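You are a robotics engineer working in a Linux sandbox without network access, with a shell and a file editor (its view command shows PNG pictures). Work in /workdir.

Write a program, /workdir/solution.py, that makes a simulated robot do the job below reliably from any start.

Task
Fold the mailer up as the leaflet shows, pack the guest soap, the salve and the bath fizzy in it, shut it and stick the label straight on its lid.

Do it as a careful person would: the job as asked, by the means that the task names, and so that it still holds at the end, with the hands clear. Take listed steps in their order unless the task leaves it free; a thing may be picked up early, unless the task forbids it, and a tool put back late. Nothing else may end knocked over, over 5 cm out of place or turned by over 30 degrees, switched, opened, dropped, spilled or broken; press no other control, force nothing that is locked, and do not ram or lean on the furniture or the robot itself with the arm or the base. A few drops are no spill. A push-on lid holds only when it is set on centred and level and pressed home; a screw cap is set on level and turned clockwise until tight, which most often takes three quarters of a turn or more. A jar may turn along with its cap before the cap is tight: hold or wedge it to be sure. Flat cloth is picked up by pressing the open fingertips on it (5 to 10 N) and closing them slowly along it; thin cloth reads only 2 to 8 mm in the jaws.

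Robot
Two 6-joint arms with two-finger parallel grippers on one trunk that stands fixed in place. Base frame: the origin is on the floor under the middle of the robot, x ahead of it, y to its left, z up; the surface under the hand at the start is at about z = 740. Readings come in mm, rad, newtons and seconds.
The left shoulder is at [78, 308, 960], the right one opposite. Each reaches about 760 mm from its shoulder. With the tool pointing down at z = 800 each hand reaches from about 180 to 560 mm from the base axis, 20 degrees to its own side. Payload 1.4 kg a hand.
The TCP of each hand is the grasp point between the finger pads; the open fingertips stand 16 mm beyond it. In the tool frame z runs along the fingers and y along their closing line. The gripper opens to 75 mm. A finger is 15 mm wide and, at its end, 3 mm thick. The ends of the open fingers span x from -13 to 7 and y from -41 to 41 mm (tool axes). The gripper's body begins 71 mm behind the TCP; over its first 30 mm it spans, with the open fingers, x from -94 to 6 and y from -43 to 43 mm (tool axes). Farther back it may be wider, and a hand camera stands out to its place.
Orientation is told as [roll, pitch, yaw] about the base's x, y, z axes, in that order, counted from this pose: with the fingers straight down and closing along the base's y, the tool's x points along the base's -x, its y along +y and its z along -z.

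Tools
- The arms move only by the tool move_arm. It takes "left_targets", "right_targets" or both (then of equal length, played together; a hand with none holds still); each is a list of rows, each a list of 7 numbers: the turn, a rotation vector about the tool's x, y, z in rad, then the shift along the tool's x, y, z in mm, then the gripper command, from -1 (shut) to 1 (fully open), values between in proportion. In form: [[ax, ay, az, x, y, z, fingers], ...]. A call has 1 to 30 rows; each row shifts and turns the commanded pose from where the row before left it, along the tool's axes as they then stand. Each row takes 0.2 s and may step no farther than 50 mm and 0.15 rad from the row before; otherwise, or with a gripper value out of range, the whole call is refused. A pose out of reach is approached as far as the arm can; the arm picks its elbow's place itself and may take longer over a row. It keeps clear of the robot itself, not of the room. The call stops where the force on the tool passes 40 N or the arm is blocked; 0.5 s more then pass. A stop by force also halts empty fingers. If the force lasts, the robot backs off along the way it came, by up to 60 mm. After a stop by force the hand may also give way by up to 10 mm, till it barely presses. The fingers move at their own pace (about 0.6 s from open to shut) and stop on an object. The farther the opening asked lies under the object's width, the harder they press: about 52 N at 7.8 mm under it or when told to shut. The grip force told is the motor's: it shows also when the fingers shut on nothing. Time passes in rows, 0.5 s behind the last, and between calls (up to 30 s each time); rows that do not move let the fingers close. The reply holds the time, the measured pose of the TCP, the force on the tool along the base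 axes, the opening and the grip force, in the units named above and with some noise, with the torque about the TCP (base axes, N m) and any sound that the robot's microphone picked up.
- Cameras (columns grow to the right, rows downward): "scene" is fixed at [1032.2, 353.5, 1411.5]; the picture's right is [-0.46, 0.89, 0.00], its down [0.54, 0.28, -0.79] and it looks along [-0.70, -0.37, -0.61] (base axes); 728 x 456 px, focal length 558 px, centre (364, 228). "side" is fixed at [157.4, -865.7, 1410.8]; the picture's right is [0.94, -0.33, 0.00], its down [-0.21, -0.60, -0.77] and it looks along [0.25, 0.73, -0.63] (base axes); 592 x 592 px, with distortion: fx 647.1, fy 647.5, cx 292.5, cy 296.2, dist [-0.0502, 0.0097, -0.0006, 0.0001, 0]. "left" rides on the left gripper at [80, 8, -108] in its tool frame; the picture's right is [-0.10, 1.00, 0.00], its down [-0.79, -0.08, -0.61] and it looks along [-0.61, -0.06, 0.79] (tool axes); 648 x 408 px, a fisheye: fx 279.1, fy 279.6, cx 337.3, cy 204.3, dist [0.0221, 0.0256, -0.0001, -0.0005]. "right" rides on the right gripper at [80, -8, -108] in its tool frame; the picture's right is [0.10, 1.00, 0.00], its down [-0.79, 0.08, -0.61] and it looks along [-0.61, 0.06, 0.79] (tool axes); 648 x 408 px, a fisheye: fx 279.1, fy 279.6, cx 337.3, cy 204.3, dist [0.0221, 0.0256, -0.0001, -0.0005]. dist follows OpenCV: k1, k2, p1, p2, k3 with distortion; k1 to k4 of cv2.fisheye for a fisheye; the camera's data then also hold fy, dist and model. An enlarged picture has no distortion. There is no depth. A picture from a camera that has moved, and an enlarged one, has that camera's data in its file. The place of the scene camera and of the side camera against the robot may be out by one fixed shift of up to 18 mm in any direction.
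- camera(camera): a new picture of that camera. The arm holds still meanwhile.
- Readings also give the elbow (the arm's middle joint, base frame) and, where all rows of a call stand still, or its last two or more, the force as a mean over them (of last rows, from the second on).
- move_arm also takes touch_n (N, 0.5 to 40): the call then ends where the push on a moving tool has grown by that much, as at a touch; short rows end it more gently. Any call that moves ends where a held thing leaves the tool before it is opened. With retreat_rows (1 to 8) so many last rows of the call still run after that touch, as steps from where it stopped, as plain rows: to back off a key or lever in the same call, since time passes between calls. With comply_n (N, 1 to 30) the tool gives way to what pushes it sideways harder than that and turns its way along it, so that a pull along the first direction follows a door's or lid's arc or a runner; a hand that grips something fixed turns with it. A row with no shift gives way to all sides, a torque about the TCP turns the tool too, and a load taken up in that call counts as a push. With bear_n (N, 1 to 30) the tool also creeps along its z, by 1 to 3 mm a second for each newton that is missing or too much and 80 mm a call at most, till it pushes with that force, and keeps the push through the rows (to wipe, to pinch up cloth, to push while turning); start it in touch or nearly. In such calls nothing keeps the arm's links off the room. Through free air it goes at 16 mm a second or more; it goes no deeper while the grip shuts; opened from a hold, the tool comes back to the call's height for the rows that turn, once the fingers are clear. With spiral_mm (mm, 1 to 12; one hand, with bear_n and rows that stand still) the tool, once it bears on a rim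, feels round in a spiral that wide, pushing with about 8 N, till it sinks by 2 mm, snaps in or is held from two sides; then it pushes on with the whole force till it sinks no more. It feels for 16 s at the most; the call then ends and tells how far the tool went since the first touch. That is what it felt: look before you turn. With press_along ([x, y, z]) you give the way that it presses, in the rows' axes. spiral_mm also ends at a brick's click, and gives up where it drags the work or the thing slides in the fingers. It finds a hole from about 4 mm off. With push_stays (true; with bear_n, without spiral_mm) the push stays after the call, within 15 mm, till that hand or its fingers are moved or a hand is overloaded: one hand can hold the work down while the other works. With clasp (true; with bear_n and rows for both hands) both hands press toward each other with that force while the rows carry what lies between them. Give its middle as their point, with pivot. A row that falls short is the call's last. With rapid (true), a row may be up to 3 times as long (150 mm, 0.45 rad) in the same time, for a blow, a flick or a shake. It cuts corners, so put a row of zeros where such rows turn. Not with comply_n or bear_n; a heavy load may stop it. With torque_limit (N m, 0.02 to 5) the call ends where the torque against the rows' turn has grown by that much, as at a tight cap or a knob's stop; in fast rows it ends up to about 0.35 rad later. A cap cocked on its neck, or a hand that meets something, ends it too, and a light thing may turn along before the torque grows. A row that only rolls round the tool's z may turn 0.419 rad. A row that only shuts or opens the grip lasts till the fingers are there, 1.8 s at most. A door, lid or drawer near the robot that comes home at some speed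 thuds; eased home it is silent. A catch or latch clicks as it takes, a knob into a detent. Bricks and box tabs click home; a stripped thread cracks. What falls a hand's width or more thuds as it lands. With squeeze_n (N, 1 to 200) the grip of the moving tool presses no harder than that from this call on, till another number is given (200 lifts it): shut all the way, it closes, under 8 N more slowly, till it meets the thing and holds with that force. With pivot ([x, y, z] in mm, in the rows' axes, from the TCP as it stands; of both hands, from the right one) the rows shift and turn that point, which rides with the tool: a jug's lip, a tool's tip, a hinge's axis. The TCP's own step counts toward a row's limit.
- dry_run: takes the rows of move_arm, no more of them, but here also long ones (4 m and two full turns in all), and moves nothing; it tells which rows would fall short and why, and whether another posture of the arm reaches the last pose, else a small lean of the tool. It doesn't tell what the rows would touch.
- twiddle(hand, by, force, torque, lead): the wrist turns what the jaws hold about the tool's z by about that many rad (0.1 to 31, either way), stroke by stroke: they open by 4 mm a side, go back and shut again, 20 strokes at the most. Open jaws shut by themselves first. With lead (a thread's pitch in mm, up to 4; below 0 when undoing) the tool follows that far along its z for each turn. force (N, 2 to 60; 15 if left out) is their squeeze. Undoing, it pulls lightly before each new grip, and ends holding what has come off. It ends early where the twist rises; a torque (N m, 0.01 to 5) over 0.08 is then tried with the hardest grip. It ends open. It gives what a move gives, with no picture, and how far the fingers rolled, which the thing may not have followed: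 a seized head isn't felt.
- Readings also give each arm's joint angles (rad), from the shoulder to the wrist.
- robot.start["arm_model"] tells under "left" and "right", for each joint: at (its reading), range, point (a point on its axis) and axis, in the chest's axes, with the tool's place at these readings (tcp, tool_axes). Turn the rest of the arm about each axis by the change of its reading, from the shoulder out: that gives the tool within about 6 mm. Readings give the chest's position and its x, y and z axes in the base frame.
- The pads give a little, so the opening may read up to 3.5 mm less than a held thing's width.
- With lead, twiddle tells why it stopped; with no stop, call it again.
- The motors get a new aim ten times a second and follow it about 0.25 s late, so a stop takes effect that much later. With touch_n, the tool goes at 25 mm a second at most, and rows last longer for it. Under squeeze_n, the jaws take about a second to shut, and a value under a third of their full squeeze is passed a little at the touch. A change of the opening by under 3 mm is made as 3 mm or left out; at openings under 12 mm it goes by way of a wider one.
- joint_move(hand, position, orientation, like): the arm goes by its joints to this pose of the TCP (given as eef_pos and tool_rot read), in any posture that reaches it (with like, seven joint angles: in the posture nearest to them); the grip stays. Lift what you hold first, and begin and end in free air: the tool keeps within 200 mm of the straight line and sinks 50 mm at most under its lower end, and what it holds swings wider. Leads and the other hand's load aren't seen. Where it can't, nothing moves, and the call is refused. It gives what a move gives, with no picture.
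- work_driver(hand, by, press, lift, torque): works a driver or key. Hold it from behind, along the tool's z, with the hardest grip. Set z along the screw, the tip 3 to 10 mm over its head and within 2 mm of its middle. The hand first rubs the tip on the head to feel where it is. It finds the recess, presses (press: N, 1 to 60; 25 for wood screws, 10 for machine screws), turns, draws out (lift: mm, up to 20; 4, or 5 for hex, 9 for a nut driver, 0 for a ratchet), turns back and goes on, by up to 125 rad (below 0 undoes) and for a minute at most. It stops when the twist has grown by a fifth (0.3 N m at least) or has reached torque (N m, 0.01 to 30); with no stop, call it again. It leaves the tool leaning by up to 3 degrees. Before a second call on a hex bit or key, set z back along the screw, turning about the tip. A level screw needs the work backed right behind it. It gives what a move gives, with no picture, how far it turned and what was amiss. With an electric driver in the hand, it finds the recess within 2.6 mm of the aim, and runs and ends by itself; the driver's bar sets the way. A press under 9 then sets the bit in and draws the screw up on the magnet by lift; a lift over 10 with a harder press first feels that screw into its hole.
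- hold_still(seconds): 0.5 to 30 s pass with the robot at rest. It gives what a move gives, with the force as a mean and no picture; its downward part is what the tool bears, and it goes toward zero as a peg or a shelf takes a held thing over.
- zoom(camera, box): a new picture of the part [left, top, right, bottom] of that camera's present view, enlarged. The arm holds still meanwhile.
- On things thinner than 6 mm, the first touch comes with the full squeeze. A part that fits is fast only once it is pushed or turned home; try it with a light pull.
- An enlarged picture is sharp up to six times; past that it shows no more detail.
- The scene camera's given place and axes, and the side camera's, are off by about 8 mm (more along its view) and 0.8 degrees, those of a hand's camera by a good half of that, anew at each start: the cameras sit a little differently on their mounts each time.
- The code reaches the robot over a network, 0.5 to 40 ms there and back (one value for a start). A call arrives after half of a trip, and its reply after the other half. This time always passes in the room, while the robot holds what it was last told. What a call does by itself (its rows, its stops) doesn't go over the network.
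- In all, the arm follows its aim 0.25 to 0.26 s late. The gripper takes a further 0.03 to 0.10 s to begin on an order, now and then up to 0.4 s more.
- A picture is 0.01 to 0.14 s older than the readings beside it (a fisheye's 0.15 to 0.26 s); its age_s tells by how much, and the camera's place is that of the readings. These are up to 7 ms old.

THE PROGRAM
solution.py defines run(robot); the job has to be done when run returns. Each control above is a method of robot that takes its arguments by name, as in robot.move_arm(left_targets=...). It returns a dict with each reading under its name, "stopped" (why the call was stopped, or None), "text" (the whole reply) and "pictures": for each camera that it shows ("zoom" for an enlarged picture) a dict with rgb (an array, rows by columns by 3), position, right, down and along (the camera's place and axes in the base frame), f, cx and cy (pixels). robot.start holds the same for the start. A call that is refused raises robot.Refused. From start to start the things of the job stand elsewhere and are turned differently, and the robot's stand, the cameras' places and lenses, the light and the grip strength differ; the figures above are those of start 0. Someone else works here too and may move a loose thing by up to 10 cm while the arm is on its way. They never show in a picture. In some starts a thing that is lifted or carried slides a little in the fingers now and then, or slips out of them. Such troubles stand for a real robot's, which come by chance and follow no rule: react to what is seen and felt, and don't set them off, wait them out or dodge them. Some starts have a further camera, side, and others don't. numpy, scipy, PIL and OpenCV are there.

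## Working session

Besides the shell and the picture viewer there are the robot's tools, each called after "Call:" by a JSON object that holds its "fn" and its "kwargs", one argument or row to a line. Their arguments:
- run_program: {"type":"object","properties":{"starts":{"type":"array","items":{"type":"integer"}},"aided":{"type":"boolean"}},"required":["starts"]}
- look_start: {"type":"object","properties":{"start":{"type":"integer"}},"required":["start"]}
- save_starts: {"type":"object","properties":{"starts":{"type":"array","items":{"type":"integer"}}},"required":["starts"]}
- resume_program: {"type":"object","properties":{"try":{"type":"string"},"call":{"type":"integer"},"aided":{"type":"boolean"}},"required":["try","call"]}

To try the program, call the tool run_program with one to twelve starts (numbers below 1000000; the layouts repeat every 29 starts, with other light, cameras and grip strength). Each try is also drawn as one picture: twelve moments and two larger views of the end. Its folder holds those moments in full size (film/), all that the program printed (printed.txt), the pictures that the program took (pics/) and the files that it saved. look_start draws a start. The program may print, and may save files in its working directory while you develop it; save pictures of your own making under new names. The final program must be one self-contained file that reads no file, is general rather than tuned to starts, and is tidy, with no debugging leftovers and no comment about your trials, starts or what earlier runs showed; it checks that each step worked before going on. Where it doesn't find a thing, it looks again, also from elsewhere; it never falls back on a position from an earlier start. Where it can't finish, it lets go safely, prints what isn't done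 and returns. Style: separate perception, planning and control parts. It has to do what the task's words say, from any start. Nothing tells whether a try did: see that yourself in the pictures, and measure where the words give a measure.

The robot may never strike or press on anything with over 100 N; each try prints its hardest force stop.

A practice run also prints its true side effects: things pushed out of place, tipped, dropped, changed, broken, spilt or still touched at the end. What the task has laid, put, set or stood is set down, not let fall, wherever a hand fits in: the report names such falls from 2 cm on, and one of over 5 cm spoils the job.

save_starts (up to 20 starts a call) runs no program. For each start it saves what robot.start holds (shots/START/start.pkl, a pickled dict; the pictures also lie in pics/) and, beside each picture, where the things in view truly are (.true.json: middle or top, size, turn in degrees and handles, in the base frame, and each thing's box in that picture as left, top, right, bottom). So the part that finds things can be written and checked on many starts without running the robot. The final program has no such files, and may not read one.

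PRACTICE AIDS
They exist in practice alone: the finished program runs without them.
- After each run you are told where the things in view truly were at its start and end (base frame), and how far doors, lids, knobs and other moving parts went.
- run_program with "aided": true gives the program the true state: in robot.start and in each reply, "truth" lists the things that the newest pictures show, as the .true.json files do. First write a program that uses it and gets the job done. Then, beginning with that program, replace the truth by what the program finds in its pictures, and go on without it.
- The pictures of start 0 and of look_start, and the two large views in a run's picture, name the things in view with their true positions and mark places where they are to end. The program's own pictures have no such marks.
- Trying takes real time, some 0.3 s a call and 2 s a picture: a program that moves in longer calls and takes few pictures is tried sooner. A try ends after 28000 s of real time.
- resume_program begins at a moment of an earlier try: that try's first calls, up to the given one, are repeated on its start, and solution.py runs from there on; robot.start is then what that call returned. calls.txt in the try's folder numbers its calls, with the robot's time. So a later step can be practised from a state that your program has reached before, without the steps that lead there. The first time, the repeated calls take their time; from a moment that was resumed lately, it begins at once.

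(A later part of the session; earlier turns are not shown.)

View /workdir/tmp/m.png

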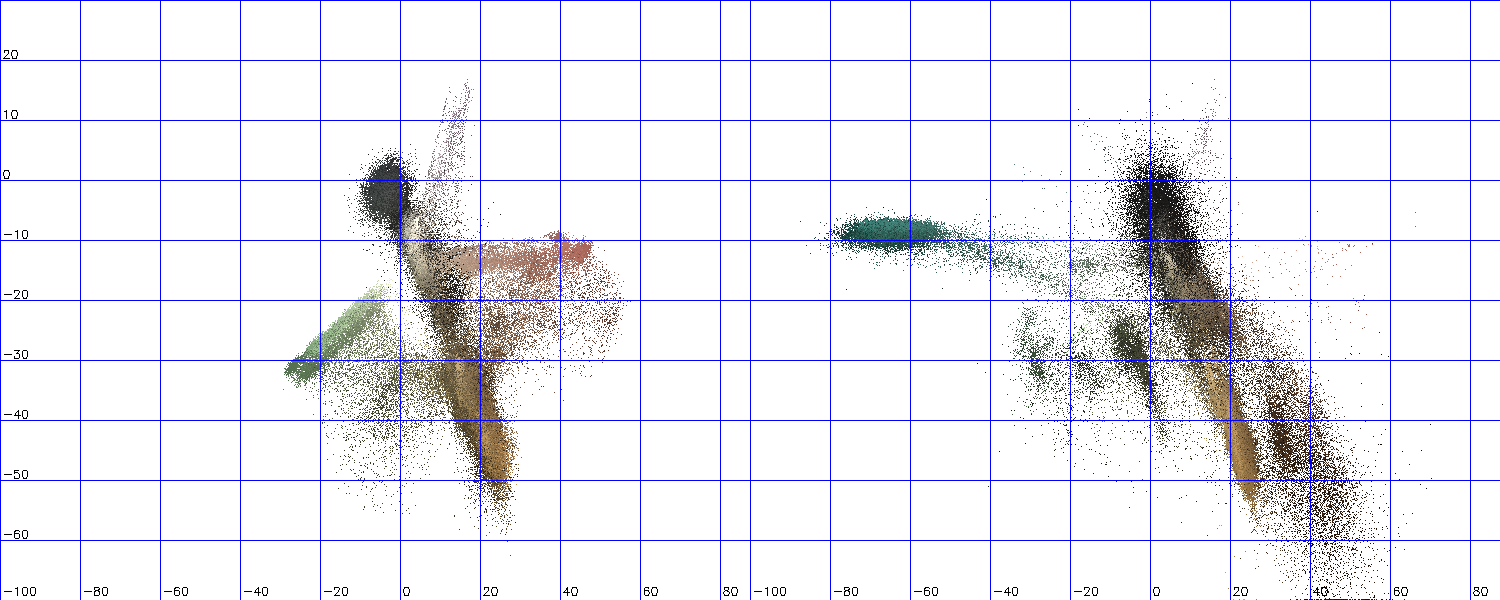

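```bash
cd /workdir && wc -l src/*.py exp/dev.py
```

```text
  103 src/00_head.py
   71 src/10_mailer.py
  144 src/20_arm.py
  173 src/30_view.py
   69 src/40_plan.py
   98 src/42_room.py
  312 src/45_folds.py
   44 src/46_goods.py
   44 src/47_pack.py
  138 src/50_control.py
  211 src/60_job.py
  167 exp/dev.py
 1574 total
```

```bash
cd /workdir && cat src/00_head.py src/10_mailer.py src/20_arm.py
```

```text
"""Fold a gift mailer, pack it, shut it and label it.

Lengths are in mm.  A pose is a 4 x 4 matrix.  A hand's pose is that of its fingertips, with the
tool's axes.  The box frame lies on the table under the middle of the mailer's bottom, with X to
the right and Y towards the lid.
"""
import contextlib
import copy
import functools
import itertools

import cv2
import numpy as np
from scipy import ndimage
from scipy.optimize import least_squares
from scipy.spatial.distance import cdist

TABLE_Z = 740.0
HANDS = ("left", "right")
SIDE = {"left": -1, "right": 1}
OTHER = {"left": "right", "right": "left"}
RIGHTWARD, FORWARD, DOWN = np.diag([1.0, -1.0, -1.0])


class Failure(Exception):
    """A step that could not be done."""


# ======================================================================================
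# Geometry
# ======================================================================================

def unit(v):
    v = np.asarray(v, float)
    return v / (np.linalg.norm(v, axis=-1, keepdims=True) + 1e-12)


def sind(degrees):
    return np.sin(np.radians(degrees))


def cosd(degrees):
    return np.cos(np.radians(degrees))


def rotation(vector):
    return cv2.Rodrigues(np.asarray(vector, float))[0]


def rotation_vector(matrix):
    axis = np.array([matrix[2, 1] - matrix[1, 2], matrix[0, 2] - matrix[2, 0],
                     matrix[1, 0] - matrix[0, 1]]) / 2
    sine = np.linalg.norm(axis)
    return axis * np.arctan2(sine, (np.trace(matrix) - 1) / 2) / max(sine, 1e-12)


def pose(position=(0, 0, 0), axes=None):
    result = np.eye(4)
    result[:3, 3] = position
    if axes is not None:
        result[:3, :3] = axes
    return result


def inverse(frame):
    return pose(-frame[:3, :3].T @ frame[:3, 3], frame[:3, :3].T)


def apply(frame, points):
    return np.asarray(points, float) @ frame[:3, :3].T + frame[:3, 3]


def on_table(x, y, yaw):
    """The frame that lies on the table at x, y, turned by yaw degrees."""
    return pose((x, y, TABLE_Z), rotation((0, 0, np.radians(yaw))))


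def place_of(frame):
    """x, y and yaw of a frame that lies on the table."""
    return np.array([frame[0, 3], frame[1, 3], np.degrees(np.arctan2(frame[1, 0], frame[0, 0]))])


def turn_about(point, axis, degrees):
    axes = rotation(unit(axis) * np.radians(degrees))
    return pose(point - axes @ np.asarray(point, float), axes)


def blend(first, second, share):
    turn = rotation_vector(first[:3, :3].T @ second[:3, :3])
    return pose(first[:3, 3] + share * (second[:3, 3] - first[:3, 3]),
                first[:3, :3] @ rotation(share * turn))


def separation(first, second):
    """Distance (mm) and angle (rad) between two poses."""
    return (np.linalg.norm(first[:3, 3] - second[:3, 3]),
            np.linalg.norm(rotation_vector(first[:3, :3].T @ second[:3, :3])))


def arc(x, y, radius, start, end, count=5):
    return [(x + radius * cosd(a), y + radius * sind(a)) for a in np.linspace(start, end, count)]


# ======================================================================================
# The mailer: its panels as they lie in the flat blank
# ======================================================================================

CARD, DOUBLE_WALL = 3.0, 9.8
GOODS = {"guest soap": (35, 24, 24), "salve": (24, 24, 22), "bath fizzy": (24, 24, 22)}  # half sides, height
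LABEL_HEIGHT, TRAY_FLOOR = 75.0, 5.0


class Panel:
    """A stiff piece of the blank; it rises about a crease through `hinge` on its parent."""

    def __init__(self, parent, hinge, outward, outline):
        self.parent = parent
        self.hinge = np.array([*hinge, CARD / 2])
        self.axis = np.cross([*outward, 0], [0, 0, 1.0])
        self.outline = np.array(outline, float)

    def samples(self, step=16):
        """Points that are spread evenly over the panel."""
        low, high = self.outline.min(0), self.outline.max(0)
        xs, ys = (np.linspace(a, b, 2 + int((b - a) / step)) for a, b in zip(low, high))
        return [(x, y, CARD / 2) for x in xs for y in ys
                if cv2.pointPolygonTest(self.outline.astype(np.float32), (x, y), True) > -4]


def make_panels():
    def both_halves(half):
        return half + [(-x, y) for x, y in half[::-1] if abs(x) > 1e-6]

    panels = {
        "bottom": Panel(None, (0, 0), (0, 1), both_halves([(98, -56.5), (98, 56.5)])),
        "front": Panel("bottom", (0, -56.5), (0, -1),
                       both_halves(arc(0, -114.3, 11, 90, 0) + [(95, -114.3), (95, -56.5)])),
        "back": Panel("bottom", (0, 56.5), (0, 1), both_halves([(95, 56.5), (95, 114.3)])),
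        "lid": Panel("back", (0, 114.3), (0, 1), both_halves([(87, 114.3), (87, 223)])),
        "tuck": Panel("lid", (0, 223), (0, 1), both_halves([(82, 223)] + arc(60, 252, 22, 0, 90))),
    }
    ear = [(95, 59.5), (142, 59.5), (147, 64.5), (147, 96), (122, 110), (95, 112)]
    wings = [
        ("front ear", "front", 95, [(x, -y) for x, y in ear[::-1]]),
        ("back ear", "back", 95, ear),
        ("outer", "bottom", 98, [(98, -56.5), (101, -57.7), (156, -57.7), (156, 57.7),
                                 (101, 57.7), (98, 56.5)]),
        ("top", "{} outer", 156, [(156, -54), (163, -54), (163, 54), (156, 54)]),
        ("inner", "{} top", 163, [(163, -54), (218.5, -50.5), (218.5, 50.5), (163, 54)]),
        ("flap", "lid", 87, [(87, 116), (95, 117.5), (105, 123), (115, 132.5), (125, 145.5),
                             (135, 162), (135, 199), (87, 216)]),
    ]
    for hand, side in SIDE.items():
        for name, parent, crease, outline in wings:
            panels[f"{hand} {name}"] = Panel(parent.format(hand), (side * crease, 0), (side, 0),
                                             [(side * x, y) for x, y in outline[::side]])
    return panels


PANELS = make_panels()
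SLOTS = [np.array([(89, 18), (93.5, 18), (93.5, 41), (89, 41)]) * (sx, sy)
         for sx in (-1, 1) for sy in (-1, 1)]


def panel_frames(angles):
    """Where each panel of the flat blank is carried by the given crease angles (degrees)."""
    frames = {"bottom": np.eye(4)}
    for name, panel in PANELS.items():
        if panel.parent:
            frames[name] = frames[panel.parent] @ turn_about(panel.hinge, panel.axis,
                                                             angles.get(name, 0.0))
    return frames


# ======================================================================================
# The arms: kinematics, and what lies between their readings and the truth
# ======================================================================================

JOINT_LOW = np.array([-2.583, -1.536, 0.36, -1.536, 0.2, -2.059])    # short of a straight elbow or wrist
JOINT_HIGH = np.array([3.019, 2.059, 3.054, 1.536, 3.107, 2.059])
JOINT_STIFFNESS = np.array([240.0, 300.0, 280.0, 30.0, 18.0, 15.0])
JOINT_LEVER = np.array([350.0, 300.0, 280.0, 200.0, 170.0, 130.0])   # about how far the hand goes per rad
SHOULDER = np.array([60.0, -300.0, 960.0])
UPPER_ARM, FOREARM, FOREARM_BEND, WRIST_LINK = 264.0, 252.24, 0.2402, 74.3
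TIP_FROM_TCP = np.array([-5.0, 0.0, 16.0])
TIP_FROM_WRIST = np.array([44.0, 0.0, 166.1]) + TIP_FROM_TCP
FULL_GAP, TIP_WIDTH, TIP_THICKNESS = 75.0, 12.0, 2.5
MIRROR = np.diag([1.0, -1.0, 1.0, 1.0])


def as_right(hand, frame):
    """The left arm is the mirror image of the right one."""
    return MIRROR @ frame @ MIRROR if hand == "left" else frame


def joint_angles(hand, tip):
    """The six joint angles for a fingertip pose; the elbow is straight where it is too far."""
    tip = as_right(hand, tip)
    across, _, along = tip[:3, :3].T
    wrist = apply(tip, -TIP_FROM_WRIST) - SHOULDER
    outward = unit([wrist[0], wrist[1], 0])
    normal = np.array([-outward[1], outward[0], 0])
    pitch = np.arctan2(along @ outward, along[2]) % (2 * np.pi)
    swivel = np.cos(pitch) * outward - [0, 0, np.sin(pitch)]
    reach = wrist @ outward - WRIST_LINK * np.sin(pitch) - 20
    height = wrist[2] - WRIST_LINK * np.cos(pitch)
    elbow = np.arccos(np.clip((reach ** 2 + height ** 2 - UPPER_ARM ** 2 - FOREARM ** 2)
                              / (2 * UPPER_ARM * FOREARM), -1, 1))
    shoulder = np.arctan2(reach, height) - np.arctan2(FOREARM * np.sin(elbow),
                                                      UPPER_ARM + FOREARM * np.cos(elbow))
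    return np.array([np.arctan2(outward[1], outward[0]), shoulder, elbow + FOREARM_BEND,
                     pitch - shoulder - elbow - FOREARM_BEND,
                     np.pi / 2 - np.arcsin(np.clip(along @ normal, -1, 1)),
                     np.arctan2(-swivel @ tip[:3, 1], swivel @ across)])


def joint_margin(hand, tip):
    """How far (rad) the nearest joint is from its end; below zero the pose is out of reach."""
    angles = joint_angles(hand, tip)
    return min((angles - JOINT_LOW).min(), (JOINT_HIGH - angles).min())


def arm_chain(angles):
    """Fingertip pose of the right arm, and a point on and the direction of each joint's axis."""
    links = ((0, 0, 0), (20, 0, 0), (0, 0, UPPER_ARM), (-60, 0, 245), (0, 0, WRIST_LINK), (0, 0, 0))
    point, axes, points, directions = SHOULDER, np.eye(3), [], []
    for link, axis, angle in zip(links, (2, 1, 1, 1, 0, 2), angles - [0, 0, 0, 0, np.pi / 2, 0]):
        point = point + axes @ link
        points.append(point)
        directions.append(axes[:, axis])
        axes = axes @ rotation(np.eye(3)[axis] * angle)
    return pose(point + axes @ TIP_FROM_WRIST, axes), np.array(points), np.array(directions)


def within_reach(hand, tip):
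    """This pose, or the nearest one that the joints allow."""
    angles = np.clip(joint_angles(hand, tip), JOINT_LOW + 0.01, JOINT_HIGH - 0.01)
    return as_right(hand, arm_chain(angles)[0])


def gravity_torques(angles):
    """Roughly what the arm's own weight puts on each joint (N m)."""
    tip, points, directions = arm_chain(angles)
    centres = np.array([points[0], points[1:3].mean(0), points[2:4].mean(0),
                        points[4] - 50 * directions[4], points[4], apply(tip, (-39, 0, -116))])
    weights = np.triu(np.tile([0, 13.7, 9.8, 4.5, 3.9, 5.9], (6, 1)))
    moments = (weights @ centres - weights.sum(1)[:, None] * points) / 1000
    return moments[:, 0] * directions[:, 1] - moments[:, 1] * directions[:, 0]


def pushing(hand, tip, force):
    """The pose to aim at so that the soft joints make fingertips held at `tip` exert `force`."""
    angles = joint_angles(hand, tip)
    rest, points, directions = arm_chain(angles)
    levers = np.cross(directions, rest[:3, 3] - points) / 1000
    torques = levers @ (np.asarray(force) * (1, SIDE[hand], 1))
    return tip @ as_right(hand, inverse(rest) @ arm_chain(angles + torques / JOINT_STIFFNESS)[0])


class ArmModel:
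    """Joint offsets, sag and play of one arm, and how its base and its camera really sit."""

    SPREAD = np.r_[0.5, 1, 1, 4, 3, 3,                 # joint offsets, degrees
                   0.01, 0.1, 0.15, 0.5, 0.5, 0.01,    # sag, degrees per N m
                   0.01, 0.01, 0.01, 0.25, 0.25, 0.01, # play, degrees
                   15, 15, 10, 0.4, 0.4, 0.4,          # base, mm and degrees
                   3, 3, 3, 0.5, 0.5, 0.5]             # camera, mm and degrees

    def __init__(self, hand, mount):
        self.hand = hand
        self.mount = mount
        self.errors = np.zeros(len(self.SPREAD))

    def tip_at(self, angles, torques):
        offset, sag, play, base, _ = self.errors.reshape(5, 6)
        tip = arm_chain(angles + np.radians(offset + sag * torques + play * np.tanh(torques / 0.1)))[0]
        tilt = rotation(np.radians(base[3:]))
        return as_right(self.hand, pose(SHOULDER - tilt @ SHOULDER + base[:3], tilt) @ tip)

    def camera_on(self, tip):
        slip = self.errors[-6:]
        return tip @ self.mount @ pose(slip[:3], rotation(np.radians(slip[3:])))

    def true_pose(self, read):
        angles = joint_angles(self.hand, read)
        nominal = as_right(self.hand, arm_chain(angles)[0])
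        return read @ inverse(nominal) @ self.tip_at(angles, gravity_torques(angles))

    def read_pose(self, true):
        read = true
        for _ in range(4):
            read = read @ inverse(self.true_pose(read)) @ true
        return read


def calibrate(models, sightings, blank):
    """Fit the arm models to (hand, read pose, camera pose in the box frame) triples.

    Returns the blank's frame and the root mean square of what is left unexplained (mm).
    """
    postures = [joint_angles(hand, read) for hand, read, _ in sightings]
    torques = [gravity_torques(angles) for angles in postures]

    def misfit(x):
        for hand, share in zip(HANDS, x[3:].reshape(2, -1)):
            models[hand].errors = share * ArmModel.SPREAD
        box, rows = on_table(*x[:3]), []
        for (hand, _, seen), angles, torque in zip(sightings, postures, torques):
            gap = inverse(box @ seen) @ models[hand].camera_on(models[hand].tip_at(angles, torque))
            rows += [apply(gap, (0, 0, 150)) - (0, 0, 150), 150 * rotation_vector(gap[:3, :3])]
        return np.r_[np.ravel(rows) / 0.4, x[3:]]

    fit = least_squares(misfit, np.r_[place_of(blank), np.zeros(2 * len(ArmModel.SPREAD))],
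                        loss="soft_l1", f_scale=2.5, max_nfev=25, ftol=1e-4)
    left_over = misfit(fit.x)[:6 * len(sightings)] * 0.4
    return on_table(*fit.x[:3]), float(np.sqrt(np.mean(left_over ** 2)))
```

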